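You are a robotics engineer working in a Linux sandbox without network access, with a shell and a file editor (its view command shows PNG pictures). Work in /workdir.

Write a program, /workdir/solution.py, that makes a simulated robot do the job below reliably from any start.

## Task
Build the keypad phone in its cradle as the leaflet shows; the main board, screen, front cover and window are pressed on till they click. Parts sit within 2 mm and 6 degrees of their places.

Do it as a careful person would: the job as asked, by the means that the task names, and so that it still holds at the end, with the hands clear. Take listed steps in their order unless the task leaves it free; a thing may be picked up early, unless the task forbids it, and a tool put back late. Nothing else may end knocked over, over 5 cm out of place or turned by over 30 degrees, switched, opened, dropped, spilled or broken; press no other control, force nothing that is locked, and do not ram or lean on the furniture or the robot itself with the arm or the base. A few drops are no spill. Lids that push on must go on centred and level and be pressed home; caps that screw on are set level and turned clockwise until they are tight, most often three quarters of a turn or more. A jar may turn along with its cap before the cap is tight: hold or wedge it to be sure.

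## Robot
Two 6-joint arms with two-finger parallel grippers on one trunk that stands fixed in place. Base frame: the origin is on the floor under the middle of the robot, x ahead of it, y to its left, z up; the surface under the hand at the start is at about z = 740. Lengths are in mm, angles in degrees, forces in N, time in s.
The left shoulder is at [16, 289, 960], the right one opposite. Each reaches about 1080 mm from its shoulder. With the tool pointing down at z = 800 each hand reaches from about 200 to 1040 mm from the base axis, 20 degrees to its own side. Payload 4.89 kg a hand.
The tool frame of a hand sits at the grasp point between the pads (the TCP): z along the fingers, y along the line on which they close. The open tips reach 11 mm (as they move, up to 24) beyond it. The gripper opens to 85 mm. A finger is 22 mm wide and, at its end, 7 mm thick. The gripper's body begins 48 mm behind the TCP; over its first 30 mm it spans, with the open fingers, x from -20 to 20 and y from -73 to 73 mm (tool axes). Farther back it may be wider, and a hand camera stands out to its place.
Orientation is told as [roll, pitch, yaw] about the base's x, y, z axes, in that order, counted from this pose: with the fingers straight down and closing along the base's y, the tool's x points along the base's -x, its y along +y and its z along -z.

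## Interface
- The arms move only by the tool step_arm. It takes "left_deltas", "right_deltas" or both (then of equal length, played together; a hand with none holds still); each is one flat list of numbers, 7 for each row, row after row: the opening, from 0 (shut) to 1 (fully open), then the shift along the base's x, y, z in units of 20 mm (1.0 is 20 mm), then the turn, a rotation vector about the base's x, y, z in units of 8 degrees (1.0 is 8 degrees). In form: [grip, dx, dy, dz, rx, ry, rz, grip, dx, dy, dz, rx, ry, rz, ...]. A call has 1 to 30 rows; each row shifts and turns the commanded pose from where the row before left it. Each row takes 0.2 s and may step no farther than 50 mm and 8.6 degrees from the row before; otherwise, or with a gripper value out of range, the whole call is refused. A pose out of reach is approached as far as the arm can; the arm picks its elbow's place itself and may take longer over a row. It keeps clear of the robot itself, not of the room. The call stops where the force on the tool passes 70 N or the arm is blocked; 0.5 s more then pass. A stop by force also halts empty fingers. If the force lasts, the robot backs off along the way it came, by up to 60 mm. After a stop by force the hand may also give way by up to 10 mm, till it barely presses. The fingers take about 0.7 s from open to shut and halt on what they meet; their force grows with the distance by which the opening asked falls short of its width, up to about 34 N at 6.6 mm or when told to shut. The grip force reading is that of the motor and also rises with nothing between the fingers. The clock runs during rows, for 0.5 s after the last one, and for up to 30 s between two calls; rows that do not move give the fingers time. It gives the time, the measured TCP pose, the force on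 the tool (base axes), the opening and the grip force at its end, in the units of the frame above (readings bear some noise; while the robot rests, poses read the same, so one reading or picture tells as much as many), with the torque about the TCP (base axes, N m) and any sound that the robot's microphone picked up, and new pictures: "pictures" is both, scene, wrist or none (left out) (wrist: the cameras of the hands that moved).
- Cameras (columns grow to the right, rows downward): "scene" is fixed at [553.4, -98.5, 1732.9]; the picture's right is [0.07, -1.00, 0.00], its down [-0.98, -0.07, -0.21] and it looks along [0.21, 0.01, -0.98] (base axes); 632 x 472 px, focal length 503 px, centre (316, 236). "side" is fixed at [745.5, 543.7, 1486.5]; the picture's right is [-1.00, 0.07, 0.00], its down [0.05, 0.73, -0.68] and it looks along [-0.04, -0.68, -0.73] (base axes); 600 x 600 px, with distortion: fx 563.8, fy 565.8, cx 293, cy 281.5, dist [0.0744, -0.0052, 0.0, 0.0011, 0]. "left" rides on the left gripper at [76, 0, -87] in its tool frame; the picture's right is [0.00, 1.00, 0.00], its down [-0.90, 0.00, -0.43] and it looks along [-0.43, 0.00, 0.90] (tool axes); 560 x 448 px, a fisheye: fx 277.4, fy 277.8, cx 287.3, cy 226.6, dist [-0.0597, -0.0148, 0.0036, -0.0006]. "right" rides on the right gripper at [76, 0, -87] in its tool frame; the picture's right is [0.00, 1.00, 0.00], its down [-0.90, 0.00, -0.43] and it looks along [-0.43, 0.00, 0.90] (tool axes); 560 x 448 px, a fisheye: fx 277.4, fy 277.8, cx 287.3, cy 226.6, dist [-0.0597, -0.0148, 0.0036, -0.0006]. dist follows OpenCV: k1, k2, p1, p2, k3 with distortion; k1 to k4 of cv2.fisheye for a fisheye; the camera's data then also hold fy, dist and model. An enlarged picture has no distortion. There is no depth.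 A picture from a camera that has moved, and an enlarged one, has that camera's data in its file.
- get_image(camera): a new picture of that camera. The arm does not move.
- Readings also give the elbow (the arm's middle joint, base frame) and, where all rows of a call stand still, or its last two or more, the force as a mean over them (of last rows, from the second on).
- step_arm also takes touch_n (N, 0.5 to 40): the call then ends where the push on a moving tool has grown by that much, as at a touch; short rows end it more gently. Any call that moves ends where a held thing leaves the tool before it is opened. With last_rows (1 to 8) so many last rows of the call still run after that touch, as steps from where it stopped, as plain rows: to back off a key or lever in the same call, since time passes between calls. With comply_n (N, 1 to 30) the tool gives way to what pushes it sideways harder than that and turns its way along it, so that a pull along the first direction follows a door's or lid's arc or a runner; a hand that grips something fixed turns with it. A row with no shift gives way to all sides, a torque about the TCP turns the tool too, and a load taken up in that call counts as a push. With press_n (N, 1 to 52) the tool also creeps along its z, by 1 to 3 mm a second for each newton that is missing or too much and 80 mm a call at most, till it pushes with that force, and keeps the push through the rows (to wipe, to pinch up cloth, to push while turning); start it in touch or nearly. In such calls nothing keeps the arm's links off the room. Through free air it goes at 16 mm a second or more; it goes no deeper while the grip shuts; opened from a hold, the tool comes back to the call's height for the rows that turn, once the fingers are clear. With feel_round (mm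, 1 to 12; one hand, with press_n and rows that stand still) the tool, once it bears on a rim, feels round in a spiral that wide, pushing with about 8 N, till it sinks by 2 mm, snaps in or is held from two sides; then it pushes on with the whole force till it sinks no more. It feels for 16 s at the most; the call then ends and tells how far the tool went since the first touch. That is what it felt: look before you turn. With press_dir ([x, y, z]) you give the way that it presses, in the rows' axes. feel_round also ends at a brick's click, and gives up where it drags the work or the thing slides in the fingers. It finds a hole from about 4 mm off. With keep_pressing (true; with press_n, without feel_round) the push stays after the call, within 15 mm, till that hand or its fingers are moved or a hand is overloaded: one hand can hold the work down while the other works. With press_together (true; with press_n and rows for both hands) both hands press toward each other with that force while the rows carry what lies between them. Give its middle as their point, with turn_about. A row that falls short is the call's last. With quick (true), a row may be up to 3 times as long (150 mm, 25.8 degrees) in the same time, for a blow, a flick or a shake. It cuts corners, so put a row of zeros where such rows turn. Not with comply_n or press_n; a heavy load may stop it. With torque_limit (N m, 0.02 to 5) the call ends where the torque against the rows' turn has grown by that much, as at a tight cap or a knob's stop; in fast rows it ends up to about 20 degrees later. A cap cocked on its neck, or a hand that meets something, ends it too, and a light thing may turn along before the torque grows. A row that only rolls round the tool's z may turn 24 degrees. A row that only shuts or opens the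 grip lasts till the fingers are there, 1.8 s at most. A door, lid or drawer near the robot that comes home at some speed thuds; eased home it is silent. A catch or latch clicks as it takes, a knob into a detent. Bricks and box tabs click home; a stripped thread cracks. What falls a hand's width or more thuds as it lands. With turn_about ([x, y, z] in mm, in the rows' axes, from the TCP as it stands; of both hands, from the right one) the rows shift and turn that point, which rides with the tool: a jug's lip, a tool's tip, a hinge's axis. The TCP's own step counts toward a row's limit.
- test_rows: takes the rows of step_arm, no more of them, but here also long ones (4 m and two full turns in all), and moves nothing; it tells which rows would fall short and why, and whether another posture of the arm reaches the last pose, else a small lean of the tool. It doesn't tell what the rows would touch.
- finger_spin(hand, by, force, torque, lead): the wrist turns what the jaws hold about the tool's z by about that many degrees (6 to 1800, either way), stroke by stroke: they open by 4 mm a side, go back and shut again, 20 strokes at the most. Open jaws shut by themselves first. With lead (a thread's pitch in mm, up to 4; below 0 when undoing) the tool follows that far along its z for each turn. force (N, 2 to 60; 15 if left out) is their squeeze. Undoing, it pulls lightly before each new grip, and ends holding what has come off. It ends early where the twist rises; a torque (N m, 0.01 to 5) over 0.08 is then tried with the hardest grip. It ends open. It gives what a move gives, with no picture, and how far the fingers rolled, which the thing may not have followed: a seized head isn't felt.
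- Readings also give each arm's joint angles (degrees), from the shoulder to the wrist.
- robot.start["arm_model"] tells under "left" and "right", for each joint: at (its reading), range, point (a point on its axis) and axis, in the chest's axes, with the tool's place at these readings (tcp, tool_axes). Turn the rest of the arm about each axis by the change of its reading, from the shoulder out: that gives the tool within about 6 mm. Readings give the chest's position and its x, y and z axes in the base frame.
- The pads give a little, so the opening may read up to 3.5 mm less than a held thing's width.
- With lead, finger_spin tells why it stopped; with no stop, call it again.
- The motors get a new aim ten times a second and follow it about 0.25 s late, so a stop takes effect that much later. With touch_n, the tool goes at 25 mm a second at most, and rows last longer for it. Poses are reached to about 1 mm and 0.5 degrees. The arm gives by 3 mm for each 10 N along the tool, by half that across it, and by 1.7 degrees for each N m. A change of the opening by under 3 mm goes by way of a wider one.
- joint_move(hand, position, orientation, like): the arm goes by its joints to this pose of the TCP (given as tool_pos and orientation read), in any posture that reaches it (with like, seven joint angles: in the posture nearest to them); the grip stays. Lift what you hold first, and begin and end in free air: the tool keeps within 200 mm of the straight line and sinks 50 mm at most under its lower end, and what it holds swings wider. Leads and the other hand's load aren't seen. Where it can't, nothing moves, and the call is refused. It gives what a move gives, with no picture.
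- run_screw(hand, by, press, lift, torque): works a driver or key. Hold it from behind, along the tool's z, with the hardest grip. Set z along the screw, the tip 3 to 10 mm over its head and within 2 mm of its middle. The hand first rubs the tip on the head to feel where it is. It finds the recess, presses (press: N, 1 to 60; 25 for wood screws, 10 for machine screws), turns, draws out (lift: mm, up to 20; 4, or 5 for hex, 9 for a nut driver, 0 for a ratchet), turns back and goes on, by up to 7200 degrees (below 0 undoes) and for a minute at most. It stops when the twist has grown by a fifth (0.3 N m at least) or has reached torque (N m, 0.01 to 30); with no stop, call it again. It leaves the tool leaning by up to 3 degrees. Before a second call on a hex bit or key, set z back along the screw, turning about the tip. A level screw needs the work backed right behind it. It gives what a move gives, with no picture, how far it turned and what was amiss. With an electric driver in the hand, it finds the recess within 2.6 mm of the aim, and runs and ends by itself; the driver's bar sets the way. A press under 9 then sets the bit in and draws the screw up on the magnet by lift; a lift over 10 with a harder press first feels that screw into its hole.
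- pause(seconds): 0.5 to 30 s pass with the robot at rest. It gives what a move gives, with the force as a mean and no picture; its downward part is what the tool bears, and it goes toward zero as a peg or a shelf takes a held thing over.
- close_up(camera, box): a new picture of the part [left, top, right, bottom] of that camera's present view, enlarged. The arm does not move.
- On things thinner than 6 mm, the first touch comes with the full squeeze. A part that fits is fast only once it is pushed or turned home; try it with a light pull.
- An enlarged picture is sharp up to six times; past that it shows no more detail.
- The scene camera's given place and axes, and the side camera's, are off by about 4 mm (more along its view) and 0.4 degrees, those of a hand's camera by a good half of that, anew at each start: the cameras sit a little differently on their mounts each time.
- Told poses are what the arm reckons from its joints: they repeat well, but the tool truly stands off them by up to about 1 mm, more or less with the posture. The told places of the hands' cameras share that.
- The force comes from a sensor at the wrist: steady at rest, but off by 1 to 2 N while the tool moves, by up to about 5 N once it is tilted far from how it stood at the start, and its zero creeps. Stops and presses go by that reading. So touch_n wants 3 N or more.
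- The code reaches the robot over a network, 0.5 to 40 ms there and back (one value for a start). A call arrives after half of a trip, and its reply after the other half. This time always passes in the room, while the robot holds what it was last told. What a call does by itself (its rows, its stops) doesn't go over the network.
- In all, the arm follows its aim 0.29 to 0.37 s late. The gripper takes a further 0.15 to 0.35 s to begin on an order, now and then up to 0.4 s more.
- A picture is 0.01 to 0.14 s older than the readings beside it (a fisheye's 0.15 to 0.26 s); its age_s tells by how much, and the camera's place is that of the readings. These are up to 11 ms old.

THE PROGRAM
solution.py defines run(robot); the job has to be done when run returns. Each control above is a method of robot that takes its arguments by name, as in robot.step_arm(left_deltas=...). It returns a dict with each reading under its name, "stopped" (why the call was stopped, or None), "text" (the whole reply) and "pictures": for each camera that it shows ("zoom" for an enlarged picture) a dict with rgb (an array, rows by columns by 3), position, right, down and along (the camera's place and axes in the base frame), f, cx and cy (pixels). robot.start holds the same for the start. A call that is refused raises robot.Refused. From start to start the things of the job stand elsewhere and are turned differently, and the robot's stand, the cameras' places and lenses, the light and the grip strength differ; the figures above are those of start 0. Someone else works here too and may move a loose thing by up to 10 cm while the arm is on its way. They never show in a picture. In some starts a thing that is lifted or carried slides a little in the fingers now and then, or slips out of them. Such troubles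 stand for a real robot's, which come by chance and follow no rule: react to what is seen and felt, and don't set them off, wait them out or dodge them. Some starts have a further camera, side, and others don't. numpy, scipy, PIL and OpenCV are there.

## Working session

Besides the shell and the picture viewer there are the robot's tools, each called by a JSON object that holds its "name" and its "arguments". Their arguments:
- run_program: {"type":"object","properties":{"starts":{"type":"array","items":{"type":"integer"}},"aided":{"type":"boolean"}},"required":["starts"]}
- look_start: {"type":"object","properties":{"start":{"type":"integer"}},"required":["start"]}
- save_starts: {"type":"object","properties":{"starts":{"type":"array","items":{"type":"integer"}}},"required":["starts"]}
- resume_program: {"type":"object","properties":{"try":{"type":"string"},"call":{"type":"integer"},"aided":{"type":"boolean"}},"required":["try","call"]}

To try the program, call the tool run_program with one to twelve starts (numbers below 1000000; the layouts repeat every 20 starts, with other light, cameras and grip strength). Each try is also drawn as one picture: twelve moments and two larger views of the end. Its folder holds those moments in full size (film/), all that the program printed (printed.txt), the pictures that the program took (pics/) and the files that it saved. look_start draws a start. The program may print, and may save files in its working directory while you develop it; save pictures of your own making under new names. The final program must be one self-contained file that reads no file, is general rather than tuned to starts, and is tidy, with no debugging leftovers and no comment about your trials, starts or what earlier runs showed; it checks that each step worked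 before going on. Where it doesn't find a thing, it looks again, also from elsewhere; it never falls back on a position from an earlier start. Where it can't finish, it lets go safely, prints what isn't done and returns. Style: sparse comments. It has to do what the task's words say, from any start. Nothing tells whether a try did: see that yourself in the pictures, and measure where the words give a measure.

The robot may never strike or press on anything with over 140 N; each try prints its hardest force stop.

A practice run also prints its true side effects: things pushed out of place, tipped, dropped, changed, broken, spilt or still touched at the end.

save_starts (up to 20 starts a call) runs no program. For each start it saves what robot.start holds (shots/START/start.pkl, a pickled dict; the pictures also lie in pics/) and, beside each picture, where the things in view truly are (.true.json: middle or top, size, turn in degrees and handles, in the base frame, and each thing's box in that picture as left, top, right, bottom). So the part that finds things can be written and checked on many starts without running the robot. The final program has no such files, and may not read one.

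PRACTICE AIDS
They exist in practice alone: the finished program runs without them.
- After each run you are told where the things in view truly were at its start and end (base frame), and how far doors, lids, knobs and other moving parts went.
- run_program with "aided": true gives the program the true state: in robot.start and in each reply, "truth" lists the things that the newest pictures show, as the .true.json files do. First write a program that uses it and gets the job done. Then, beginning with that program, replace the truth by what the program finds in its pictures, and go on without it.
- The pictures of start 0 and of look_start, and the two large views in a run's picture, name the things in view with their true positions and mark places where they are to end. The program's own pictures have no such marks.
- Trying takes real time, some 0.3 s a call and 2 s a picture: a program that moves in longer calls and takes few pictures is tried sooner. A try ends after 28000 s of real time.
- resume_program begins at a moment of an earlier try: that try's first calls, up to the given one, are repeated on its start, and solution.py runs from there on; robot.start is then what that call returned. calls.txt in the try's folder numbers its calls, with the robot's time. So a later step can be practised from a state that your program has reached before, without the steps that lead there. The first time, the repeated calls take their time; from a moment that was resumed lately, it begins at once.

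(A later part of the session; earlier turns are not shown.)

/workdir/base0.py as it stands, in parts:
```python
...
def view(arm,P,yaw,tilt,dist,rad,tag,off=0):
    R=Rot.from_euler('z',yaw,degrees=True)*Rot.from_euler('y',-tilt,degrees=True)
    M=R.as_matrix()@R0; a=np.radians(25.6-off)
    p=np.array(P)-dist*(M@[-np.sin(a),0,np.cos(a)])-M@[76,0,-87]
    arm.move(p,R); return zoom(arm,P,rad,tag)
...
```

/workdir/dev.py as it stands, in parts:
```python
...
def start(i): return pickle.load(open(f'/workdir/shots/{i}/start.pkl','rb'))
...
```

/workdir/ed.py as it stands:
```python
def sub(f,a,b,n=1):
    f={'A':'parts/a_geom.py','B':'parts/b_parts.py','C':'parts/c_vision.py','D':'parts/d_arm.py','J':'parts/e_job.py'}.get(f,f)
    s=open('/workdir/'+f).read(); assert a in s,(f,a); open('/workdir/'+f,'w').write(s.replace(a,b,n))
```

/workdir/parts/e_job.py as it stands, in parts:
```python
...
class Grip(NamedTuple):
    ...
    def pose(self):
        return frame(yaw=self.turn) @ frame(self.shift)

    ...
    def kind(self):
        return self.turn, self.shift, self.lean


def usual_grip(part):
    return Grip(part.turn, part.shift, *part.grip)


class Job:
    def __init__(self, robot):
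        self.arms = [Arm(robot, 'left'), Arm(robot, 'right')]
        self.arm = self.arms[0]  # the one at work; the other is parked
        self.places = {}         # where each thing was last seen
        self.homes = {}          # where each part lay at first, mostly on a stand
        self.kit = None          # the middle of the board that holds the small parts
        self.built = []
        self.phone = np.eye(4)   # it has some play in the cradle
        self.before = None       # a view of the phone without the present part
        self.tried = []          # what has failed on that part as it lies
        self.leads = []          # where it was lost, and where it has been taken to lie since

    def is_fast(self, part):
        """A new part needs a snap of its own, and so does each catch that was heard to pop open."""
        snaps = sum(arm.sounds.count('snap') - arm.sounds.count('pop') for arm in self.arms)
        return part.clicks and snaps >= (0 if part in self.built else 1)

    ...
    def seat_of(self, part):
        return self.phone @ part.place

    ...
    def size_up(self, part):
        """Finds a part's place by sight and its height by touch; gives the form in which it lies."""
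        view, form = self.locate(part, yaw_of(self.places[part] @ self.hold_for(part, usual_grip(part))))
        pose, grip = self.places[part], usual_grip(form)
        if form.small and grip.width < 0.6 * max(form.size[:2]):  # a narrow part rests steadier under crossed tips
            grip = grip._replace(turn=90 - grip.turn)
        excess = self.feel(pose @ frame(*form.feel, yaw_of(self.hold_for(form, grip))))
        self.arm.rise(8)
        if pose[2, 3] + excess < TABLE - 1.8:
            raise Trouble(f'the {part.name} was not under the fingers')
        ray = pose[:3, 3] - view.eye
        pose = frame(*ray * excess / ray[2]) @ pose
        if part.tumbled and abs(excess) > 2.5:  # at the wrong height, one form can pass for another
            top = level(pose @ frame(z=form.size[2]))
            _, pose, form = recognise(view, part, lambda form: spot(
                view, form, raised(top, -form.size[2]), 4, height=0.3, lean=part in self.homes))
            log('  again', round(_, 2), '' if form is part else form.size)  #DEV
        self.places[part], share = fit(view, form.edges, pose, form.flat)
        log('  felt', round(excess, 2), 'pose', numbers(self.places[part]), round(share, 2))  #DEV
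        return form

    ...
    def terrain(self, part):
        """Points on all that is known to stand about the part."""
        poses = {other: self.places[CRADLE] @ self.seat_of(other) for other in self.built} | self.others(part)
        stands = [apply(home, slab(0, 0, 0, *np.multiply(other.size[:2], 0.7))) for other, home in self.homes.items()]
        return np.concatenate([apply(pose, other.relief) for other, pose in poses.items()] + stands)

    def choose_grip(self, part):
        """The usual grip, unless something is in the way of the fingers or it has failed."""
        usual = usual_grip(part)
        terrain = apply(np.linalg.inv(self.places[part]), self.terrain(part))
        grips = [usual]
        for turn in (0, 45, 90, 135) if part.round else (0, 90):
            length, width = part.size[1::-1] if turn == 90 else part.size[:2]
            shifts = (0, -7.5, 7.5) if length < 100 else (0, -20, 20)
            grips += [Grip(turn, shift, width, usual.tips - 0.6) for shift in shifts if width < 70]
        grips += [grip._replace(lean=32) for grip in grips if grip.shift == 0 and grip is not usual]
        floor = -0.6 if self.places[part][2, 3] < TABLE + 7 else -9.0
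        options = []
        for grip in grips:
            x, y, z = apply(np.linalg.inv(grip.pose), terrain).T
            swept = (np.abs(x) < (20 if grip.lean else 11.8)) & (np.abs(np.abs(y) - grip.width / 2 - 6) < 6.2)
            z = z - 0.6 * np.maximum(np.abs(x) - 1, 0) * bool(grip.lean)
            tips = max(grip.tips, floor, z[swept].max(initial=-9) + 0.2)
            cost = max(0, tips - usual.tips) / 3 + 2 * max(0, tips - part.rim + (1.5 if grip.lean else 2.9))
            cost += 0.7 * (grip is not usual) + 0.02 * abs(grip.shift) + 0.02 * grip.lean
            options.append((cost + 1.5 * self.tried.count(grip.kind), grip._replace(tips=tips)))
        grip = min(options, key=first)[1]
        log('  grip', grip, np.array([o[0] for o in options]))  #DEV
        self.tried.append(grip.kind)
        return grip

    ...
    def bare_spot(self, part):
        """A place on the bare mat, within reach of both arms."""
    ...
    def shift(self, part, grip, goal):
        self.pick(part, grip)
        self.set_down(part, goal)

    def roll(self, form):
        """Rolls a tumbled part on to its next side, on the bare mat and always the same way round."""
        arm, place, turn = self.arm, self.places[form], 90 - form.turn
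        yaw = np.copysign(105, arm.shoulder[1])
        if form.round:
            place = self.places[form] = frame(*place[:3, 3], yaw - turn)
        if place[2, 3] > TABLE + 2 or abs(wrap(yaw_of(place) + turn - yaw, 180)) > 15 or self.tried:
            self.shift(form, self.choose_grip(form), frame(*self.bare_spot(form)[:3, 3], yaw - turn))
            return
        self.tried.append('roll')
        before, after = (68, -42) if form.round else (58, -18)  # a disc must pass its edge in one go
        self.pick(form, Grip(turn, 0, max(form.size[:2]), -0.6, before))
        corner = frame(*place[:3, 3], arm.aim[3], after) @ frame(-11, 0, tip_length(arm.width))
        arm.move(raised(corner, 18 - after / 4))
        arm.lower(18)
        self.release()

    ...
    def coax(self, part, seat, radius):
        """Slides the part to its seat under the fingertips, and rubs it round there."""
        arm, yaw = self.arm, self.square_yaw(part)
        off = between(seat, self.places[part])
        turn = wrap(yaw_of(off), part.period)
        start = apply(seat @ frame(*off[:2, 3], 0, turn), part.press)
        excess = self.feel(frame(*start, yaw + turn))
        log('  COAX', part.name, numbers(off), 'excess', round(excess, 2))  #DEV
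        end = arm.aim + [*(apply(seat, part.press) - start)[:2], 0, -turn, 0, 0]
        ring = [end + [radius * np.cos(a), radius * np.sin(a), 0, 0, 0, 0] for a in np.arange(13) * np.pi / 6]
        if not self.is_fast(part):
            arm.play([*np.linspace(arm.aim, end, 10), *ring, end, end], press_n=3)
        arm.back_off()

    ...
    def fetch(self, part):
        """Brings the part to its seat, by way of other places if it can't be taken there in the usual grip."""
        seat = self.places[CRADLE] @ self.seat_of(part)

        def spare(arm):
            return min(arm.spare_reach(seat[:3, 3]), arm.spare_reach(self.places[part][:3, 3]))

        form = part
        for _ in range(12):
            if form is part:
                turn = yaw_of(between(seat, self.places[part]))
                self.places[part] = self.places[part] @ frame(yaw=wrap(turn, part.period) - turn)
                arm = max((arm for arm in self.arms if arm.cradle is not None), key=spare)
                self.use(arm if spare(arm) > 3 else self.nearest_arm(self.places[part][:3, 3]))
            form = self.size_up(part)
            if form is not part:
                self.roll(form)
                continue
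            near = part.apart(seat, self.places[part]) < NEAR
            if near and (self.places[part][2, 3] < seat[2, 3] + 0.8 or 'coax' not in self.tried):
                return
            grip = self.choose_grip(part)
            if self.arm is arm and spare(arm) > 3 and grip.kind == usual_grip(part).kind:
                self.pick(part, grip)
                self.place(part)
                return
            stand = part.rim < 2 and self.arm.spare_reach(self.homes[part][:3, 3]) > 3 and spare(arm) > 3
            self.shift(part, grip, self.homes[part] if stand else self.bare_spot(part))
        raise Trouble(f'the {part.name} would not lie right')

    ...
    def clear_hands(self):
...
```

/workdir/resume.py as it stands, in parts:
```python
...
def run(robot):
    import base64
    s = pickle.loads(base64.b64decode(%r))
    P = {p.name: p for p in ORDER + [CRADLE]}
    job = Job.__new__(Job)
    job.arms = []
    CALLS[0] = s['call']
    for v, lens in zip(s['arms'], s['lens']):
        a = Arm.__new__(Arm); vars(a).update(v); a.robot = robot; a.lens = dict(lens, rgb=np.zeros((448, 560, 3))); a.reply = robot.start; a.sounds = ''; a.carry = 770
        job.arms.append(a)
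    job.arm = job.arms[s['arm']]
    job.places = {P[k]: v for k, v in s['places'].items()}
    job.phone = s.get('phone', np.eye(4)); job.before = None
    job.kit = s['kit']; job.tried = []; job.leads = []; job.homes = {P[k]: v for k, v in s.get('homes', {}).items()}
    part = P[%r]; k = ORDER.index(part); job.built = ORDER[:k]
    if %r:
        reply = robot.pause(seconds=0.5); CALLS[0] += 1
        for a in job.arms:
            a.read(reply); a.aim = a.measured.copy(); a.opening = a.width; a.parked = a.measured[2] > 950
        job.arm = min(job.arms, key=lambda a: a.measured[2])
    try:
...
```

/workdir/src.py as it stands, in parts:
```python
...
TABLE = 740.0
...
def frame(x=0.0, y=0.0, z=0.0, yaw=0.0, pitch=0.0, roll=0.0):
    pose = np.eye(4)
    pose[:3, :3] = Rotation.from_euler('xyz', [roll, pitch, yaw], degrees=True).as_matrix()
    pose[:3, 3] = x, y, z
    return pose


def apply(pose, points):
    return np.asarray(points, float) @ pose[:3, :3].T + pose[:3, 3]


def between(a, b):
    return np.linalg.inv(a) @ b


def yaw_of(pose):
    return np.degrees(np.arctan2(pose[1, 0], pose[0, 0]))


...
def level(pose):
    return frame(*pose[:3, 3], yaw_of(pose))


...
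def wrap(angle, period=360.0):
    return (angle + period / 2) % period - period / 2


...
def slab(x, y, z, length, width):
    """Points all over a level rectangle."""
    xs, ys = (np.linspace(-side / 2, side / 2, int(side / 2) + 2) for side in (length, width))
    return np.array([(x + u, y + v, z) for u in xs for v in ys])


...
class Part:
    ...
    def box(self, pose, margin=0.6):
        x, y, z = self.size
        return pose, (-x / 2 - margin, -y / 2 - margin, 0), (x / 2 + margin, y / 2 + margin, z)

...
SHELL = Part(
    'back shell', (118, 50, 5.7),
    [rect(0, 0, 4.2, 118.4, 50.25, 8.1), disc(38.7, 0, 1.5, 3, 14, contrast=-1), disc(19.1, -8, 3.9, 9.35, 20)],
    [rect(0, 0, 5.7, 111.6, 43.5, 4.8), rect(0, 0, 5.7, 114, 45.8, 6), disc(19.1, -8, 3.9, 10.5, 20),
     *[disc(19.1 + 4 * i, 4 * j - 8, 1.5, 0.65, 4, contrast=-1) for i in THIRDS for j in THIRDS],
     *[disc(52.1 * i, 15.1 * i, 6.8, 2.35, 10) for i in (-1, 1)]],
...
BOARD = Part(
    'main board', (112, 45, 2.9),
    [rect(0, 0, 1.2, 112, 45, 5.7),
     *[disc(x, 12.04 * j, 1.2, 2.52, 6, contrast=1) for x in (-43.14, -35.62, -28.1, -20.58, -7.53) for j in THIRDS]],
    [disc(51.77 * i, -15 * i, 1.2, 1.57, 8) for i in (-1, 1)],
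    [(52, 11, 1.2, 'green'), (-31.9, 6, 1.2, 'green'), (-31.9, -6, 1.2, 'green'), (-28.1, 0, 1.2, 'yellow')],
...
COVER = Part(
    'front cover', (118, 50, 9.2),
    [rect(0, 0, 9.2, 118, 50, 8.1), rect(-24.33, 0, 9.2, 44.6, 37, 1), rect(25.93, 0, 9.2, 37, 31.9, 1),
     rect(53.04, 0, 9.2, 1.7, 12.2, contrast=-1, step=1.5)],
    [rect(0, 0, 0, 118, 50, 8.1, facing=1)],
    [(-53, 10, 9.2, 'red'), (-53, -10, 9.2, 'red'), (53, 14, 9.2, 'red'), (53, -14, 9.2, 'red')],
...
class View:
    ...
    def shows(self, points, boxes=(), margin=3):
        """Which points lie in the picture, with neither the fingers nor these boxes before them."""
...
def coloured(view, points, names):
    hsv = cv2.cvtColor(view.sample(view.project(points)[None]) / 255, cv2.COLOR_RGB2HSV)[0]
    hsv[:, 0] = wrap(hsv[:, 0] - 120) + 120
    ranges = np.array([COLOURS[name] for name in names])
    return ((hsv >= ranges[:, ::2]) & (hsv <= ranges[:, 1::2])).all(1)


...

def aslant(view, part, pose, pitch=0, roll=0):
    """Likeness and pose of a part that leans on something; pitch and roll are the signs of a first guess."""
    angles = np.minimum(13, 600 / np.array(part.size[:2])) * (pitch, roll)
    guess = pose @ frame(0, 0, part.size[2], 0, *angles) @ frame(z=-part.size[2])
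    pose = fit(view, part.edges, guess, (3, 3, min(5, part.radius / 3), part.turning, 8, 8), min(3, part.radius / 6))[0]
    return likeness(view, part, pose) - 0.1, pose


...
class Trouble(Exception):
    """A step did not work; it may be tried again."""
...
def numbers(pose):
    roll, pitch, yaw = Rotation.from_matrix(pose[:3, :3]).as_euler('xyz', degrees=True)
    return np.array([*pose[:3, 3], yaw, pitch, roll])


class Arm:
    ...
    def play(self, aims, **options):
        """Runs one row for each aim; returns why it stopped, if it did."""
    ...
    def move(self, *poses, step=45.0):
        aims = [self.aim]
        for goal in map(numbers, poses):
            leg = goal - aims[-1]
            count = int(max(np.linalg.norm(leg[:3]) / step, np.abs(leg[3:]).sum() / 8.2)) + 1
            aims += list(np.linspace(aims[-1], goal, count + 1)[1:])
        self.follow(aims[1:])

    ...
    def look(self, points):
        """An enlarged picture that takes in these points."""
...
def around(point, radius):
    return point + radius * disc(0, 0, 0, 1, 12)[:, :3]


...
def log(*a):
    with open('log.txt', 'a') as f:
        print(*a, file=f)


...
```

View /workdir/v/a.png

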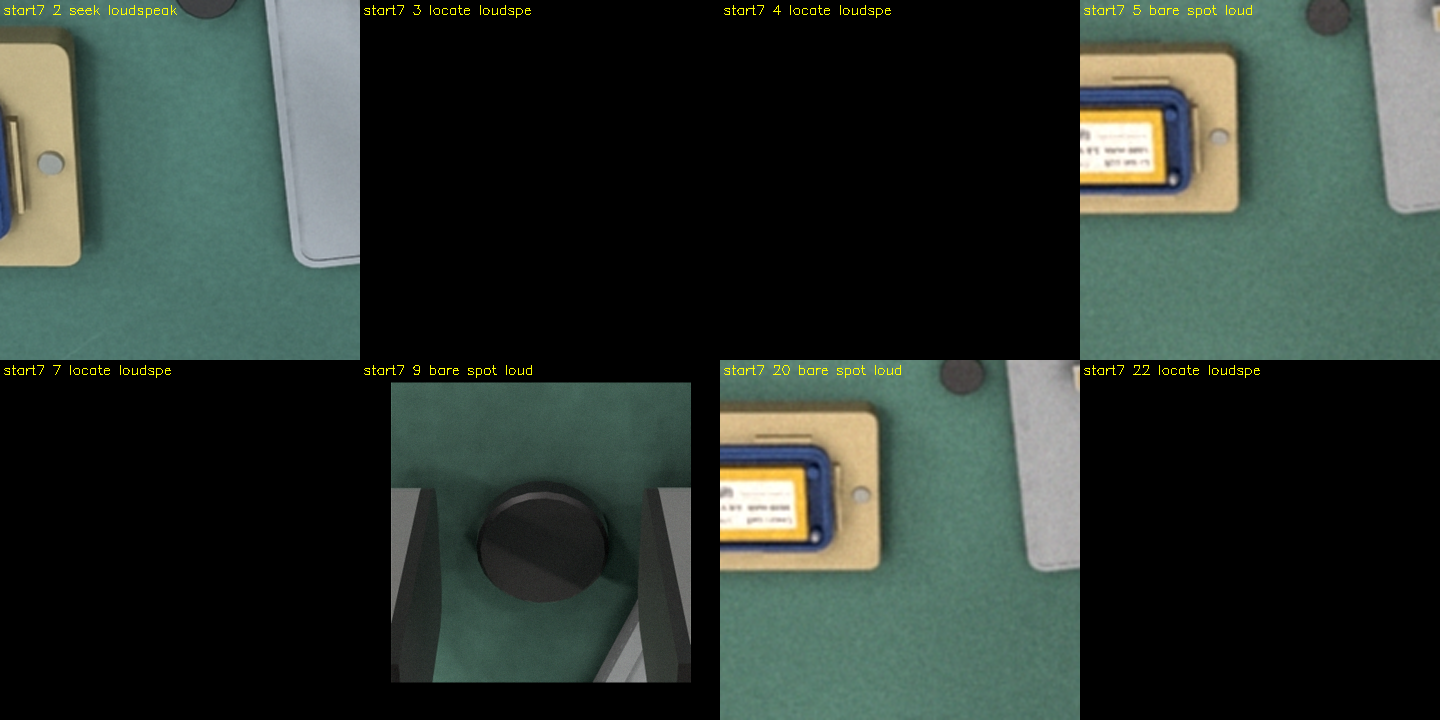

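```bash
cd /workdir; cat > e1.py <<'E'
from ed import sub
sub('C','''def aslant(view''','''def ledges(view, part, pose):
    """Points on the kit boards beside a part that lies on the mat."""
    points = apply(level(pose), slab(0, 0, 4, *np.add(part.size[:2], 30)))
    grey = coloured(view, points, ['dull']) & ~coloured(view, points, ['green'])
    return points[grey & view.shows(points, [part.box(pose, 1.5)]) & (pose[2, 3] < TABLE + 2.5)]


def aslant(view''')
sub('J','''        self.leads = []          # where it was lost, and where it has been taken to lie since
''','''        self.leads = []          # where it was lost, and where it has been taken to lie since
        self.ledges = None       # what shows beside it on the mat
        self.clearing = frame()  # where tumbled parts are rolled upright
''')
sub('J','''        log('  felt', ''','''        self.ledges = ledges(view, form, self.places[part])
        log('  felt', len(self.ledges), ''')
sub('J','''        terrain = apply(np.linalg.inv(self.places[part]), self.terrain(part))
''','''        terrain = self.terrain(part)
''')
sub('J','''            x, y, z = apply(np.linalg.inv(grip.pose), terrain).T
            swept = (np.abs(x) < (20 if grip.lean else 11.8)) & (np.abs(np.abs(y) - grip.width / 2 - 6) < 6.2)
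            z = z - 0.6 * np.maximum(np.abs(x) - 1, 0) * bool(grip.lean)
            tips = max(grip.tips, floor, z[swept].max(initial=-9) + 0.2)
''','''            tips = max(grip.tips, floor, grip.heights(self.places[part], terrain).max(initial=-9) + 0.2)
''')
sub('J','''            cost += 0.7 * (grip is not usual)''','''            cost += min(4, 0.4 * np.sum(grip.heights(self.places[part], self.ledges) > tips))
            cost += 0.7 * (grip is not usual)''')
sub('J','''        return self.turn, self.shift, self.lean

''','''        return self.turn, self.shift, self.lean

    def heights(self, place, points):
        """For those points that lie in the way of the fingers, the height at which the tips clear them."""
        x, y, z = apply(np.linalg.inv(place @ self.pose), points).T
        swept = (np.abs(x) < (20 if self.lean else 11.8)) & (np.abs(np.abs(y) - self.width / 2 - 6) < 6.2)
        return (z - 0.6 * np.maximum(np.abs(x) - 1, 0) * bool(self.lean))[swept]

''')
sub('J','''        yaw = np.copysign(105, arm.shoulder[1])
        if form.round:
            place = self.places[form] = frame(*place[:3, 3], yaw - turn)
        if place[2, 3] > TABLE + 2 or abs(wrap(yaw_of(place) + turn - yaw, 180)) > 15 or self.tried:
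            self.shift(form, self.choose_grip(form), frame(*self.bare_spot(form)[:3, 3], yaw - turn))
            return
''','''        if form.round:
            place = self.places[form] = frame(*place[:3, 3], yaw_of(self.clearing) - turn)
        off = between(self.clearing, place)
        if self.tried or np.linalg.norm(off[:3, 3]) > 30 or abs(wrap(yaw_of(off) + turn, 180)) > 15:
            x, y = self.bare_spot(form)[:2, 3]
            yaw = np.copysign(85, arm.shoulder[1]) + y / 10  # leaning across the arm keeps the wrist high
            self.clearing = frame(x, y, TABLE, yaw)
            self.shift(form, self.choose_grip(form), self.clearing @ frame(yaw=-turn))
            return
''')
sub('J','''        if not self.is_fast(part):
            self.fetch(part)
''','''        if not self.is_fast(part):
            self.fetch(part)
''')
sub('J','''        form = part
        for _ in range(12):''','''        form, self.clearing = part, frame()
        for _ in range(12):''')
E
python3 e1.py; sed -i "s/job.leads = \[\];/job.leads = []; job.clearing = frame();/" resume.py; sed -n '/def roll/,/def place/p' parts/e_job.py
cat > x_drop.py <<'E'
_place = Job.place
_done = set()
_rng = [None]
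WHICH = lambda part: True


def place(self, part):
    arm = self.arm
    if _rng[0] is None:
        _rng[0] = np.random.default_rng(int(abs(arm.robot.start['left_tool_pos'][0]) * 1000) + SEED)
    rng = _rng[0]
    if part in _done or not WHICH(part):
        return _place(self, part)
    _done.add(part)
    goal = numbers(arm.cradle @ self.seat_of(part) @ np.linalg.inv(arm.held))
    span = np.linalg.norm((goal - arm.aim)[:2])
    left = rng.uniform(0, 70) if rng.random() < 0.25 else rng.uniform(0, span)
    goal[2] = arm.carry - arm.held[2, 3]
    top = arm.aim.copy(); top[2] = goal[2]
    at = goal + (top - goal) * min(1, (left + 10) / span)
    end = goal + (top - goal) * min(1, max(0, left - 20) / span)
    arm.move(frame(*top), frame(*at), step=28)
    arm.opening = arm.width + 2
    arm.play([*np.linspace(at, end, 4)[1:], end, end])
    arm.look(around(arm.pose[:3, 3], 60))
    log('  LET GO', part.name, round(left), 'mm before the seat of', round(span))
    raise Trouble('test drop')


_persist = Job.persist


def persist(self, step, thing):
    """With a part that can't be recovered the test goes on, where the next parts allow it."""
    try:
        return _persist(self, step, thing)
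    except Trouble:
        if thing in (SHELL, BOARD, COVER) or not isinstance(thing, Part):
            raise
        print('FAILED', thing.name); log('FAILED', thing.name); self.leads = []
        self.clear_hands()


Job.place = place
Job.persist = persist
SEED = 1
E
python3 build.py dev
```

```text
    def roll(self, form):
        """Rolls a tumbled part on to its next side, on the bare mat and always the same way round."""
        arm, place, turn = self.arm, self.places[form], 90 - form.turn
        if form.round:
            place = self.places[form] = frame(*place[:3, 3], yaw_of(self.clearing) - turn)
        off = between(self.clearing, place)
        if self.tried or np.linalg.norm(off[:3, 3]) > 30 or abs(wrap(yaw_of(off) + turn, 180)) > 15:
            x, y = self.bare_spot(form)[:2, 3]
            yaw = np.copysign(85, arm.shoulder[1]) + y / 10  # leaning across the arm keeps the wrist high
            self.clearing = frame(x, y, TABLE, yaw)
            self.shift(form, self.choose_grip(form), self.clearing @ frame(yaw=-turn))
            return
        self.tried.append('roll')
        before, after = (68, -42) if form.round else (58, -18)  # a disc must pass its edge in one go
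        self.pick(form, Grip(turn, 0, max(form.size[:2]), -0.6, before))
        corner = frame(*place[:3, 3], arm.aim[3], after) @ frame(-11, 0, tip_length(arm.width))
        arm.move(raised(corner, 18 - after / 4))
        arm.lower(18)
        self.release()

    def place(self, part):
```

{"name": "run_program", "arguments": {"starts": [39,40,43,45,46,47,48,49]}}

```text
start 39: the program ran to its end; ended at 1028 s after 535 calls; force stops 0; side effects: none; picture: runs/041_start39/film.png
truly, at the start (base frame, mm): back shell middle [725.0, 157.0, 745.0], turned 174.0 degrees; slim battery middle [860.0, 303.0, 754.0], turned -97.0 degrees; round loudspeaker middle [805.0, 348.0, 754.0], turned -97.0 degrees; vibration motor middle [800.0, 311.0, 754.0], turned -97.0 degrees; square camera middle [795.0, 271.0, 754.0], turned -97.0 degrees; torch lamp middle [755.0, 354.0, 754.0], turned -97.0 degrees; earpiece middle [750.0, 317.0, 753.0], turned -97.0 degrees; microphone middle [746.0, 277.0, 753.0], turned -97.0 degrees; number keypad middle [802.0, -46.0, 754.0], turned -117.0 degrees; call keypad middle [833.0, -150.0, 754.0], turned -117.0 degrees; main board middle [688.0, 324.0, 752.0], turned -97.0 degrees; small screen middle [865.0, -88.0, 753.0], turned -117.0 degrees; front cover middle [712.0, -40.0, 749.0], turned -117.0 degrees; screen window middle [771.0, -107.0, 752.0], turned -117.0 degrees; fascia parts board middle [776.0, -73.0, 745.0], turned -117.0 degrees; small parts board middle [772.0, 314.0, 745.0], turned -97.0 degrees
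truly, at the end (base frame, mm): back shell middle [841.0, 109.0, 757.0], turned -90.0 degrees; slim battery middle [841.0, 131.0, 756.0], turned -90.0 degrees; round loudspeaker middle [832.0, 90.0, 756.0], turned -100.0 degrees; vibration motor middle [854.0, 90.0, 756.0], turned -90.0 degrees; square camera middle [840.0, 71.0, 756.0], turned -89.0 degrees; torch lamp middle [841.0, 59.0, 756.0], turned -90.0 degrees; earpiece middle [841.0, 57.0, 762.0], turned -89.0 degrees; microphone middle [836.0, 162.0, 762.0], turned -89.0 degrees; number keypad middle [841.0, 141.0, 764.0], turned -90.0 degrees; call keypad middle [841.0, 117.0, 764.0], turned -90.0 degrees; main board middle [841.0, 109.0, 761.0], turned -90.0 degrees; small screen middle [841.0, 85.0, 762.0], turned -89.0 degrees; front cover middle [841.0, 109.0, 762.0], turned -90.0 degrees; screen window middle [841.0, 84.0, 767.0], turned -89.0 degrees; button cap middle [738.0, 565.0, 756.0], turned -90.0 degrees; small parts board middle [772.0, 314.0, 745.0], turned -97.0 degrees
Trouble: the loudspeaker is not between the fingers.
Trouble: the loudspeaker is not between the fingers.
Trouble: the fingers missed the loudspeaker.
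Trouble: the fingers missed the loudspeaker.
Trouble: the fingers missed the loudspeaker.
Trouble: stopped in row 11 (left hand): the held thing left the tool.
The phone is built.

start 40: the program ran to its end; ended at 1075 s after 550 calls; force stops 0; side effects: none; picture: runs/041_start40/film.png
truly, at the start (base frame, mm): back shell middle [677.0, -52.0, 745.0], turned 163.0 degrees; slim battery middle [809.0, 106.0, 754.0], turned -114.0 degrees; round loudspeaker middle [770.0, 166.0, 754.0], turned -114.0 degrees; vibration motor middle [754.0, 131.0, 754.0], turned -114.0 degrees; square camera middle [738.0, 95.0, 754.0], turned -114.0 degrees; torch lamp middle [724.0, 186.0, 754.0], turned -114.0 degrees; earpiece middle [709.0, 152.0, 753.0], turned -114.0 degrees; microphone middle [692.0, 115.0, 753.0], turned -114.0 degrees; number keypad middle [775.0, -223.0, 754.0], turned -102.0 degrees; call keypad middle [833.0, -314.0, 754.0], turned -102.0 degrees; main board middle [651.0, 178.0, 752.0], turned -114.0 degrees; small screen middle [847.0, -246.0, 753.0], turned -102.0 degrees; front cover middle [645.0, -252.0, 749.0], turned 16.0 degrees; screen window middle [761.0, -289.0, 752.0], turned -102.0 degrees; fascia parts board middle [758.0, -256.0, 745.0], turned -102.0 degrees; button cap middle [688.0, 365.0, 756.0], turned -90.0 degrees
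truly, at the end (base frame, mm): back shell middle [790.0, -90.0, 757.0], turned -90.0 degrees; slim battery middle [789.0, -68.0, 756.0], turned -90.0 degrees; round loudspeaker middle [782.0, -108.0, 756.0], turned -113.0 degrees; vibration motor middle [803.0, -109.0, 756.0], turned -89.0 degrees; square camera middle [790.0, -128.0, 756.0], turned -88.0 degrees; torch lamp middle [790.0, -140.0, 756.0], turned -90.0 degrees; earpiece middle [790.0, -142.0, 762.0], turned -90.0 degrees; microphone middle [786.0, -38.0, 762.0], turned -90.0 degrees; number keypad middle [790.0, -58.0, 764.0], turned -90.0 degrees; call keypad middle [790.0, -82.0, 764.0], turned -90.0 degrees; main board middle [790.0, -90.0, 761.0], turned -90.0 degrees; small screen middle [790.0, -114.0, 762.0], turned -89.0 degrees; front cover middle [790.0, -90.0, 762.0], turned -90.0 degrees; screen window middle [790.0, -115.0, 767.0], turned -91.0 degrees; power bank lid middle [670.0, 590.0, 747.0], turned -90.0 degrees; button cap middle [688.0, 365.0, 756.0], turned -90.0 degrees
Trouble: stopped in row 13 (right hand): the held thing left the tool.
Trouble: the fingers missed the back shell.
Trouble: the fingers missed the loudspeaker.
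Trouble: the loudspeaker is not between the fingers.
The phone is built.

start 43: the program ran to its end; ended at 917 s after 475 calls; force stops 0; side effects: none; picture: runs/041_start43/film.png
truly, at the start (base frame, mm): back shell middle [584.0, 43.0, 745.0], turned -39.0 degrees; slim battery middle [723.0, 245.0, 754.0], turned -97.0 degrees; round loudspeaker middle [668.0, 290.0, 754.0], turned -97.0 degrees; vibration motor middle [664.0, 252.0, 754.0], turned -97.0 degrees; square camera middle [659.0, 212.0, 754.0], turned -97.0 degrees; torch lamp middle [619.0, 296.0, 754.0], turned -97.0 degrees; earpiece middle [614.0, 258.0, 753.0], turned -97.0 degrees; microphone middle [609.0, 219.0, 753.0], turned -97.0 degrees; number keypad middle [668.0, -177.0, 754.0], turned -106.0 degrees; call keypad middle [719.0, -273.0, 754.0], turned -106.0 degrees; main board middle [552.0, 266.0, 752.0], turned -97.0 degrees; small screen middle [738.0, -206.0, 753.0], turned -106.0 degrees; front cover middle [579.0, -189.0, 749.0], turned -106.0 degrees; screen window middle [649.0, -242.0, 752.0], turned -106.0 degrees; small parts board middle [636.0, 256.0, 745.0], turned -97.0 degrees; fascia parts board middle [649.0, -209.0, 745.0], turned -106.0 degrees
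truly, at the end (base frame, mm): back shell middle [690.0, 10.0, 757.0], turned -90.0 degrees; slim battery middle [690.0, 32.0, 756.0], turned -90.0 degrees; round loudspeaker middle [682.0, -9.0, 756.0], turned -99.0 degrees; vibration motor middle [703.0, -8.0, 756.0], turned -91.0 degrees; square camera middle [690.0, -28.0, 756.0], turned -89.0 degrees; torch lamp middle [690.0, -40.0, 756.0], turned -90.0 degrees; earpiece middle [690.0, -42.0, 762.0], turned -92.0 degrees; microphone middle [686.0, 63.0, 762.0], turned -92.0 degrees; number keypad middle [690.0, 42.0, 764.0], turned -90.0 degrees; call keypad middle [690.0, 18.0, 764.0], turned -90.0 degrees; main board middle [690.0, 10.0, 761.0], turned -90.0 degrees; small screen middle [690.0, -14.0, 762.0], turned -90.0 degrees; front cover middle [690.0, 10.0, 762.0], turned -90.0 degrees; screen window middle [690.0, -15.0, 767.0], turned -91.0 degrees; button cap middle [588.0, 465.0, 756.0], turned -90.0 degrees; charging board middle [655.0, 497.0, 758.0], turned -90.0 degrees
Trouble: the fingers missed the loudspeaker.
The phone is built.

start 45: the program ran to its end; ended at 953 s after 495 calls; force stops 0; side effects: none; picture: runs/041_start45/film.png
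truly, at the start (base frame, mm): back shell middle [528.0, -116.0, 745.0], turned -150.0 degrees; slim battery middle [732.0, 214.0, 754.0], turned -82.0 degrees; round loudspeaker middle [667.0, 243.0, 754.0], turned -82.0 degrees; vibration motor middle [673.0, 205.0, 754.0], turned -82.0 degrees; square camera middle [679.0, 166.0, 754.0], turned -82.0 degrees; torch lamp middle [618.0, 235.0, 754.0], turned -82.0 degrees; earpiece middle [624.0, 198.0, 753.0], turned -82.0 degrees; microphone middle [630.0, 158.0, 753.0], turned -82.0 degrees; number keypad middle [681.0, -250.0, 754.0], turned -91.0 degrees; call keypad middle [754.0, -330.0, 754.0], turned -91.0 degrees; main board middle [561.0, 188.0, 752.0], turned -82.0 degrees; small screen middle [756.0, -260.0, 753.0], turned -91.0 degrees; front cover middle [598.0, -284.0, 749.0], turned -91.0 degrees; screen window middle [679.0, -318.0, 752.0], turned -91.0 degrees; small parts board middle [645.0, 201.0, 745.0], turned -82.0 degrees; charge display middle [655.0, 385.0, 754.0], turned -90.0 degrees
truly, at the end (base frame, mm): back shell middle [690.0, -40.0, 757.0], turned -90.0 degrees; slim battery middle [691.0, -17.0, 756.0], turned -90.0 degrees; round loudspeaker middle [682.0, -58.0, 756.0], turned -76.0 degrees; vibration motor middle [704.0, -58.0, 756.0], turned -90.0 degrees; square camera middle [690.0, -78.0, 756.0], turned -90.0 degrees; torch lamp middle [690.0, -90.0, 756.0], turned -90.0 degrees; earpiece middle [691.0, -92.0, 762.0], turned -90.0 degrees; microphone middle [686.0, 13.0, 762.0], turned -91.0 degrees; number keypad middle [690.0, -8.0, 764.0], turned -91.0 degrees; call keypad middle [690.0, -32.0, 764.0], turned -90.0 degrees; main board middle [690.0, -40.0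, 761.0], turned -90.0 degrees; small screen middle [691.0, -64.0, 762.0], turned -90.0 degrees; front cover middle [690.0, -40.0, 762.0], turned -90.0 degrees; screen window middle [690.0, -65.0, 767.0], turned -90.0 degrees; button cap middle [588.0, 415.0, 756.0], turned -90.0 degrees; power bank lid middle [570.0, 640.0, 747.0], turned -90.0 degrees
Trouble: the fingers missed the loudspeaker.
Trouble: the fingers missed the loudspeaker.
The phone is built.

start 46: the program ran to its end; ended at 890 s after 491 calls; force stops 0; side effects: none; picture: runs/041_start46/film.png
truly, at the start (base frame, mm): back shell middle [499.0, -11.0, 745.0], turned -145.0 degrees; slim battery middle [634.0, 217.0, 754.0], turned -89.0 degrees; round loudspeaker middle [573.0, 254.0, 754.0], turned -89.0 degrees; vibration motor middle [574.0, 216.0, 754.0], turned -89.0 degrees; square camera middle [575.0, 176.0, 754.0], turned -89.0 degrees; torch lamp middle [523.0, 253.0, 754.0], turned -89.0 degrees; earpiece middle [524.0, 215.0, 753.0], turned -89.0 degrees; microphone middle [525.0, 175.0, 753.0], turned -89.0 degrees; number keypad middle [607.0, -133.0, 754.0], turned -85.0 degrees; call keypad middle [689.0, -204.0, 754.0], turned -85.0 degrees; main board middle [461.0, 213.0, 752.0], turned -89.0 degrees; small screen middle [682.0, -134.0, 753.0], turned -85.0 degrees; front cover middle [509.0, -196.0, 749.0], turned 38.0 degrees; screen window middle [613.0, -201.0, 752.0], turned -85.0 degrees; small parts board middle [546.0, 215.0, 745.0], turned -89.0 degrees; torch plate middle [680.0, 423.0, 753.0], turned -90.0 degrees
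truly, at the end (base frame, mm): back shell middle [640.0, 10.0, 757.0], turned -90.0 degrees; slim battery middle [641.0, 32.0, 756.0], turned -90.0 degrees; round loudspeaker middle [633.0, -9.0, 756.0], turned -88.0 degrees; vibration motor middle [654.0, -9.0, 756.0], turned -90.0 degrees; square camera middle [640.0, -29.0, 756.0], turned -90.0 degrees; torch lamp middle [641.0, -41.0, 756.0], turned -90.0 degrees; earpiece middle [641.0, -42.0, 762.0], turned -90.0 degrees; microphone middle [637.0, 62.0, 762.0], turned -90.0 degrees; number keypad middle [640.0, 42.0, 764.0], turned -90.0 degrees; call keypad middle [641.0, 18.0, 764.0], turned -89.0 degrees; main board middle [640.0, 10.0, 761.0], turned -90.0 degrees; small screen middle [641.0, -14.0, 762.0], turned -90.0 degrees; front cover middle [640.0, 10.0, 762.0], turned -90.0 degrees; screen window middle [640.0, -15.0, 767.0], turned -90.0 degrees; button cap middle [538.0, 465.0, 756.0], turned -90.0 degrees; charging board middle [605.0, 497.0, 758.0], turned -90.0 degrees
Trouble: the fingers missed the loudspeaker.
The phone is built.

start 47: the program ran to its end; ended at 908 s after 474 calls; force stops 0; side effects: none; picture: runs/041_start47/film.png
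truly, at the start (base frame, mm): back shell middle [618.0, -103.0, 745.0], turned 129.0 degrees; slim battery middle [739.0, 119.0, 754.0], turned -82.0 degrees; round loudspeaker middle [674.0, 148.0, 754.0], turned -82.0 degrees; vibration motor middle [679.0, 111.0, 754.0], turned -82.0 degrees; square camera middle [685.0, 71.0, 754.0], turned -82.0 degrees; torch lamp middle [625.0, 141.0, 754.0], turned -82.0 degrees; earpiece middle [630.0, 104.0, 753.0], turned -82.0 degrees; microphone middle [635.0, 64.0, 753.0], turned -82.0 degrees; number keypad middle [744.0, -293.0, 754.0], turned -108.0 degrees; call keypad middle [791.0, -391.0, 754.0], turned -108.0 degrees; main board middle [567.0, 95.0, 752.0], turned -82.0 degrees; small screen middle [813.0, -325.0, 753.0], turned -108.0 degrees; front cover middle [655.0, -302.0, 749.0], turned -108.0 degrees; screen window middle [723.0, -358.0, 752.0], turned -108.0 degrees; fascia parts board middle [723.0, -324.0, 745.0], turned -108.0 degrees; small parts board middle [652.0, 107.0, 745.0], turned -82.0 degrees
truly, at the end (base frame, mm): back shell middle [740.0, -90.0, 757.0], turned -90.0 degrees; slim battery middle [740.0, -67.0, 756.0], turned -90.0 degrees; round loudspeaker middle [732.0, -108.0, 756.0], turned -90.0 degrees; vibration motor middle [753.0, -109.0, 756.0], turned -90.0 degrees; square camera middle [740.0, -128.0, 756.0], turned -90.0 degrees; torch lamp middle [740.0, -140.0, 756.0], turned -91.0 degrees; number keypad middle [740.0, -58.0, 764.0], turned -90.0 degrees; call keypad middle [740.0, -82.0, 764.0], turned -90.0 degrees; main board middle [740.0, -90.0, 761.0], turned -90.0 degrees; small screen middle [740.0, -114.0, 762.0], turned -90.0 degrees; front cover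 middle [740.0, -90.0, 762.0], turned -90.0 degrees; screen window middle [740.0, -115.0, 767.0], turned -88.0 degrees; power bank lid middle [620.0, 590.0, 747.0], turned -90.0 degrees; button cap middle [638.0, 365.0, 756.0], turned -90.0 degrees; charging board middle [705.0, 397.0, 758.0], turned -90.0 degrees; charge display middle [705.0, 335.0, 754.0], turned -90.0 degrees
Trouble: the fingers missed the loudspeaker.
The phone is built.

start 48: the program ran to its end; ended at 1022 s after 528 calls; force stops 0; side effects: none; picture: runs/041_start48/film.png
truly, at the start (base frame, mm): back shell middle [591.0, 2.0, 745.0], turned -13.0 degrees; slim battery middle [771.0, 147.0, 754.0], turned -92.0 degrees; round loudspeaker middle [712.0, 186.0, 754.0], turned -92.0 degrees; vibration motor middle [711.0, 149.0, 754.0], turned -92.0 degrees; square camera middle [709.0, 109.0, 754.0], turned -92.0 degrees; torch lamp middle [662.0, 188.0, 754.0], turned -92.0 degrees; earpiece middle [661.0, 150.0, 753.0], turned -92.0 degrees; microphone middle [659.0, 110.0, 753.0], turned -92.0 degrees; number keypad middle [662.0, -180.0, 754.0], turned -87.0 degrees; call keypad middle [742.0, -254.0, 754.0], turned -87.0 degrees; main board middle [598.0, 152.0, 752.0], turned -92.0 degrees; small screen middle [737.0, -184.0, 753.0], turned -87.0 degrees; front cover middle [583.0, -236.0, 749.0], turned 72.0 degrees; screen window middle [666.0, -248.0, 752.0], turned -87.0 degrees; small parts board middle [683.0, 149.0, 745.0], turned -92.0 degrees; fascia parts board middle [654.0, -217.0, 745.0], turned -87.0 degrees
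truly, at the end (base frame, mm): back shell middle [740.0, -40.0, 757.0], turned -90.0 degrees; slim battery middle [740.0, -18.0, 756.0], turned -90.0 degrees; round loudspeaker middle [732.0, -59.0, 756.0], turned -90.0 degrees; vibration motor middle [753.0, -59.0, 756.0], turned -90.0 degrees; square camera middle [740.0, -79.0, 756.0], turned -90.0 degrees; torch lamp middle [740.0, -90.0, 756.0], turned -90.0 degrees; earpiece middle [740.0, -92.0, 762.0], turned -92.0 degrees; microphone middle [736.0, 12.0, 762.0], turned -90.0 degrees; number keypad middle [740.0, -8.0, 764.0], turned -90.0 degrees; call keypad middle [740.0, -33.0, 764.0], turned -90.0 degrees; main board middle [740.0, -40.0, 761.0], turned -90.0 degrees; small screen middle [740.0, -64.0, 762.0], turned -90.0 degrees; front cover middle [740.0, -40.0, 762.0], turned -90.0 degrees; screen window middle [740.0, -66.0, 767.0], turned -90.0 degrees; button cap middle [638.0, 415.0, 756.0], turned -90.0 degrees; power bank lid middle [620.0, 640.0, 747.0], turned -90.0 degrees
Trouble: the fingers missed the loudspeaker.
Trouble: the fingers missed the loudspeaker.
Trouble: the fingers missed the loudspeaker.
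The phone is built.

start 49: the program ran to its end; ended at 995 s after 539 calls; force stops 0; side effects: none; picture: runs/041_start49/film.png
truly, at the start (base frame, mm): back shell middle [650.0, 3.0, 745.0], turned -102.0 degrees; slim battery middle [744.0, 271.0, 754.0], turned -73.0 degrees; round loudspeaker middle [676.0, 290.0, 754.0], turned -73.0 degrees; vibration motor middle [687.0, 254.0, 754.0], turned -73.0 degrees; square camera middle [698.0, 215.0, 754.0], turned -73.0 degrees; torch lamp middle [628.0, 276.0, 754.0], turned -73.0 degrees; earpiece middle [639.0, 239.0, 753.0], turned -73.0 degrees; microphone middle [651.0, 201.0, 753.0], turned -73.0 degrees; number keypad middle [730.0, -168.0, 754.0], turned -92.0 degrees; call keypad middle [803.0, -248.0, 754.0], turned -92.0 degrees; main board middle [579.0, 221.0, 752.0], turned -73.0 degrees; small screen middle [805.0, -178.0, 753.0], turned -92.0 degrees; front cover middle [647.0, -202.0, 749.0], turned -92.0 degrees; screen window middle [728.0, -236.0, 752.0], turned -92.0 degrees; fascia parts board middle [719.0, -204.0, 745.0], turned -92.0 degrees; small parts board middle [660.0, 246.0, 745.0], turned -73.0 degrees
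truly, at the end (base frame, mm): back shell middle [740.0, 10.0, 757.0], turned -90.0 degrees; slim battery middle [740.0, 32.0, 756.0], turned -90.0 degrees; round loudspeaker middle [732.0, -9.0, 756.0], turned -75.0 degrees; vibration motor middle [753.0, -9.0, 756.0], turned -90.0 degrees; square camera middle [740.0, -28.0, 756.0], turned -90.0 degrees; torch lamp middle [740.0, -40.0, 756.0], turned -90.0 degrees; earpiece middle [740.0, -42.0, 762.0], turned -89.0 degrees; microphone middle [736.0, 62.0, 762.0], turned -91.0 degrees; number keypad middle [740.0, 42.0, 764.0], turned -90.0 degrees; call keypad middle [740.0, 17.0, 764.0], turned -90.0 degrees; main board middle [740.0, 10.0, 761.0], turned -90.0 degrees; small screen middle [740.0, -14.0, 762.0], turned -90.0 degrees; front cover middle [740.0, 10.0, 762.0], turned -90.0 degrees; screen window middle [740.0, -15.0, 767.0], turned -90.0 degrees; button cap middle [638.0, 465.0, 756.0], turned -90.0 degrees; charging board middle [705.0, 497.0, 758.0], turned -90.0 degrees
Trouble: the fingers missed the loudspeaker.
Trouble: the number keypad is not in its seat.
The phone is built.
```

```bash
cd /workdir; for s in 43 48 39; do sed -n '/PART loudspeaker/,/PART torch/p' runs/041_start$s/log.txt | grep -v -e picture -e phone: | grep -B2 -e 'TROUBLE' -e '  grip' -e 'open fingers' | sed -E 's/ +/ /g; s/np.float64\(([-0-9]+\.[0-9]{1,2})[0-9]*\)/\1/g; s/(lean=-?[0-9]+\)) .*/\1/' | grep -v '^--' | cut -c1-150 | head -$((s==43?17:8)); done; diff <(grep -A4 '^SPEAKER' parts_038/b_parts.py) <(grep -A4 '^SPEAKER' parts/b_parts.py) ; grep -A5 '^SPEAKER' parts_038/b_parts.py | tail -1
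```

```text
 felt 0 2.52 pose [668.24 289.72 750.94 -91.37 0. 0. ] 0.68
 #135 l t=286.1 n=15 at [ 599.5 0.8 1024.8 -0.1 0.2 0.1] err [-0.5 -0.2 -0.2 -0.1 0.2 0.1] F [0.1 0. 0.1] o=85.0 w=85.3 g=0.0 
 grip Grip(turn=0, shift=0, width=18.1, tips=1.3000000000000003, lean=0)
 #138 l t=292.6 n=6 at [668. 289.9 776.1 -89.9 -0.3 -0.2] err [-0.2 0.2 -0.3 0.1 -0.2 -0.2] F [ 0.2 -0.5 0.9] o=27.1 w=27.2 g=0.0 {'touch_n': 3.0} 
 #139 l t=294.8 n=7 at [667.8 290. 776.3 -89.9 -0.3 -0.2] err [-0.4 0.3 -0.1 0.1 -0.3 -0.2] F [ 0.2 -0.2 0.1] o=27.1 w=27.2 g=0.0 
 open fingers 0.53 [ -0.64 0.47 -25.36 -0.1 0.3 0.2 ] 
 #141 l t=297.0 n=3 at [668.3 289.9 777.1 -89.9 0.2 -0.2] err [ 0.1 0.1 0.8 0.1 0.2 -0.1] F [0.2 0.1 2.6] o=14.6 w=14.8 g=0.6 
 #142 l t=298.7 n=3 at [668.3 289.9 776.4 -89.9 0.2 -0.2] err [ 0.1 0.1 0.1 0.1 0.2 -0.1] F [ 0.4 -0.5 -0.1] o=27.1 w=28.0 g=0.1 
TROUBLE the fingers missed the loudspeaker
 felt 0 2.07 pose [669.06 289.9 751.12 -90.5 0. -0. ] 0.69
 #149 l t=316.8 n=15 at [ 600. 0.9 1024.5 -0.1 0.1 0.3] err [-0. -0.1 -0.5 -0.1 0.1 0.3] F [ 0.3 -0.2 -0.2] o=85.0 w=85.3 g=0.0 
 grip Grip(turn=45, shift=0, width=18.1, tips=0.7000000000000003, lean=0)
 #151 l t=321.1 n=13 at [669.4 289.9 784.2 -45.1 0. -0.1] err [ 0.3 0. -0.5 -0.1 -0. -0.1] F [ 0.5 -0.7 0.4] o=27.1 w=27.6 g=0.2 
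 #152 l t=323.0 n=6 at [669.4 289.9 776.2 -45.1 0. -0.1] err [ 0.3 0. 0.2 -0. -0. -0.1] F [ 0.4 -0.3 0.3] o=27.1 w=27.6 g=0.0 {'touch_n': 3.0} 
 open fingers 0.52 [ -0.87 0.14 -25.08 -44.9 0.07 0.07] 
 #164 l t=345.7 n=4 at [541. -39.7 776.5 -8.9 0.1 0. ] err [ 0.2 -0.3 -0.3 0.1 0.1 -0. ] F [ 0. -0.7 -0.7] o=0.0 w=0.0 g=30.9 
 felt 0 0.61 pose [540.64 -39.43 740.12 -9. 0. 0. ] 0.98
 felt 0 2.28 pose [711.81 185.97 752.12 -90.18 0. 0. ] 0.69
 #144 l t=301.5 n=15 at [ 600.2 1.1 1025. -0.1 0. 0.3] err [ 0.2 0.1 0. -0.1 0. 0.3] F [-0.4 -0.2 0.1] o=85.0 w=85.3 g=0.0 
 grip Grip(turn=0, shift=0, width=18.1, tips=1.3000000000000003, lean=0)
 #146 l t=306.2 n=15 at [711.4 186. 785.7 -90. -0.2 -0.1] err [-0.4 0.1 -0.6 0. -0.2 -0.1] F [ 0.1 -0.6 0.2] o=27.1 w=27.5 g=0.0 
 #147 l t=308.0 n=6 at [711.7 185.9 777.6 -90. -0.2 -0.1] err [-0.1 -0.1 -0. 0. -0.1 -0.1] F [ 0.4 -0.2 0.6] o=27.1 w=27.5 g=0.0 {'touch_n': 3.0} 
 open fingers 0.49 [ -0.95 0.22 -25.48 0. 0.2 0.1 ] 
 #149 l t=309.8 n=3 at [711.6 185.9 778.7 -90. -0.2 -0.1] err [-0.2 -0.1 1.1 0. -0.1 -0.1] F [-1.4 -0.2 3.8] o=14.6 w=14.9 g=0.7 
 #150 l t=311.8 n=3 at [711.7 185.9 777.8 -90. -0.2 -0.1] err [-0.1 -0.1 0.2 0. -0.1 -0.1] F [-0.3 -0.8 0.3] o=27.1 w=27.5 g=0.1 
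 felt 0 2.67 pose [804.45 347.78 752.15 -89.86 0. -0. ] 0.62
 #120 l t=242.8 n=15 at [ 600.1 0.9 1024.5 -0.1 0.1 0.1] err [ 0.1 -0.1 -0.5 -0.1 0.1 0.1] F [ 0.1 0. -0.2] o=85.0 w=85.2 g=0.1 
 grip Grip(turn=0, shift=0, width=18.1, tips=1.3000000000000003, lean=0)
 #122 l t=247.4 n=15 at [804.6 347.9 785.7 -89.8 0.2 0.1] err [ 0.2 0.1 -0.6 0.2 0.2 0.1] F [0.1 0.1 0.3] o=27.1 w=27.9 g=0.2 
 #123 l t=249.3 n=6 at [804.8 348.3 777.5 -89.8 0.2 0.1] err [ 0.4 0.5 -0.1 0.2 0.2 0.1] F [0.1 0.5 0.3] o=27.1 w=27.9 g=0.1 {'touch_n': 3.0} 
 open fingers 0.28 [ 0.75 -0.21 -25.34 -0.2 -0.2 -0.1 ] 
TROUBLE the loudspeaker is not between the fingers
 felt 0 2.48 pose [804.79 347.91 752.02 -90.5 -0. -0. ] 0.64
    SHELL, (19, -8, 1.5), (18.1, -0.3), rim=2.9, drop=4.5, period=1)
```

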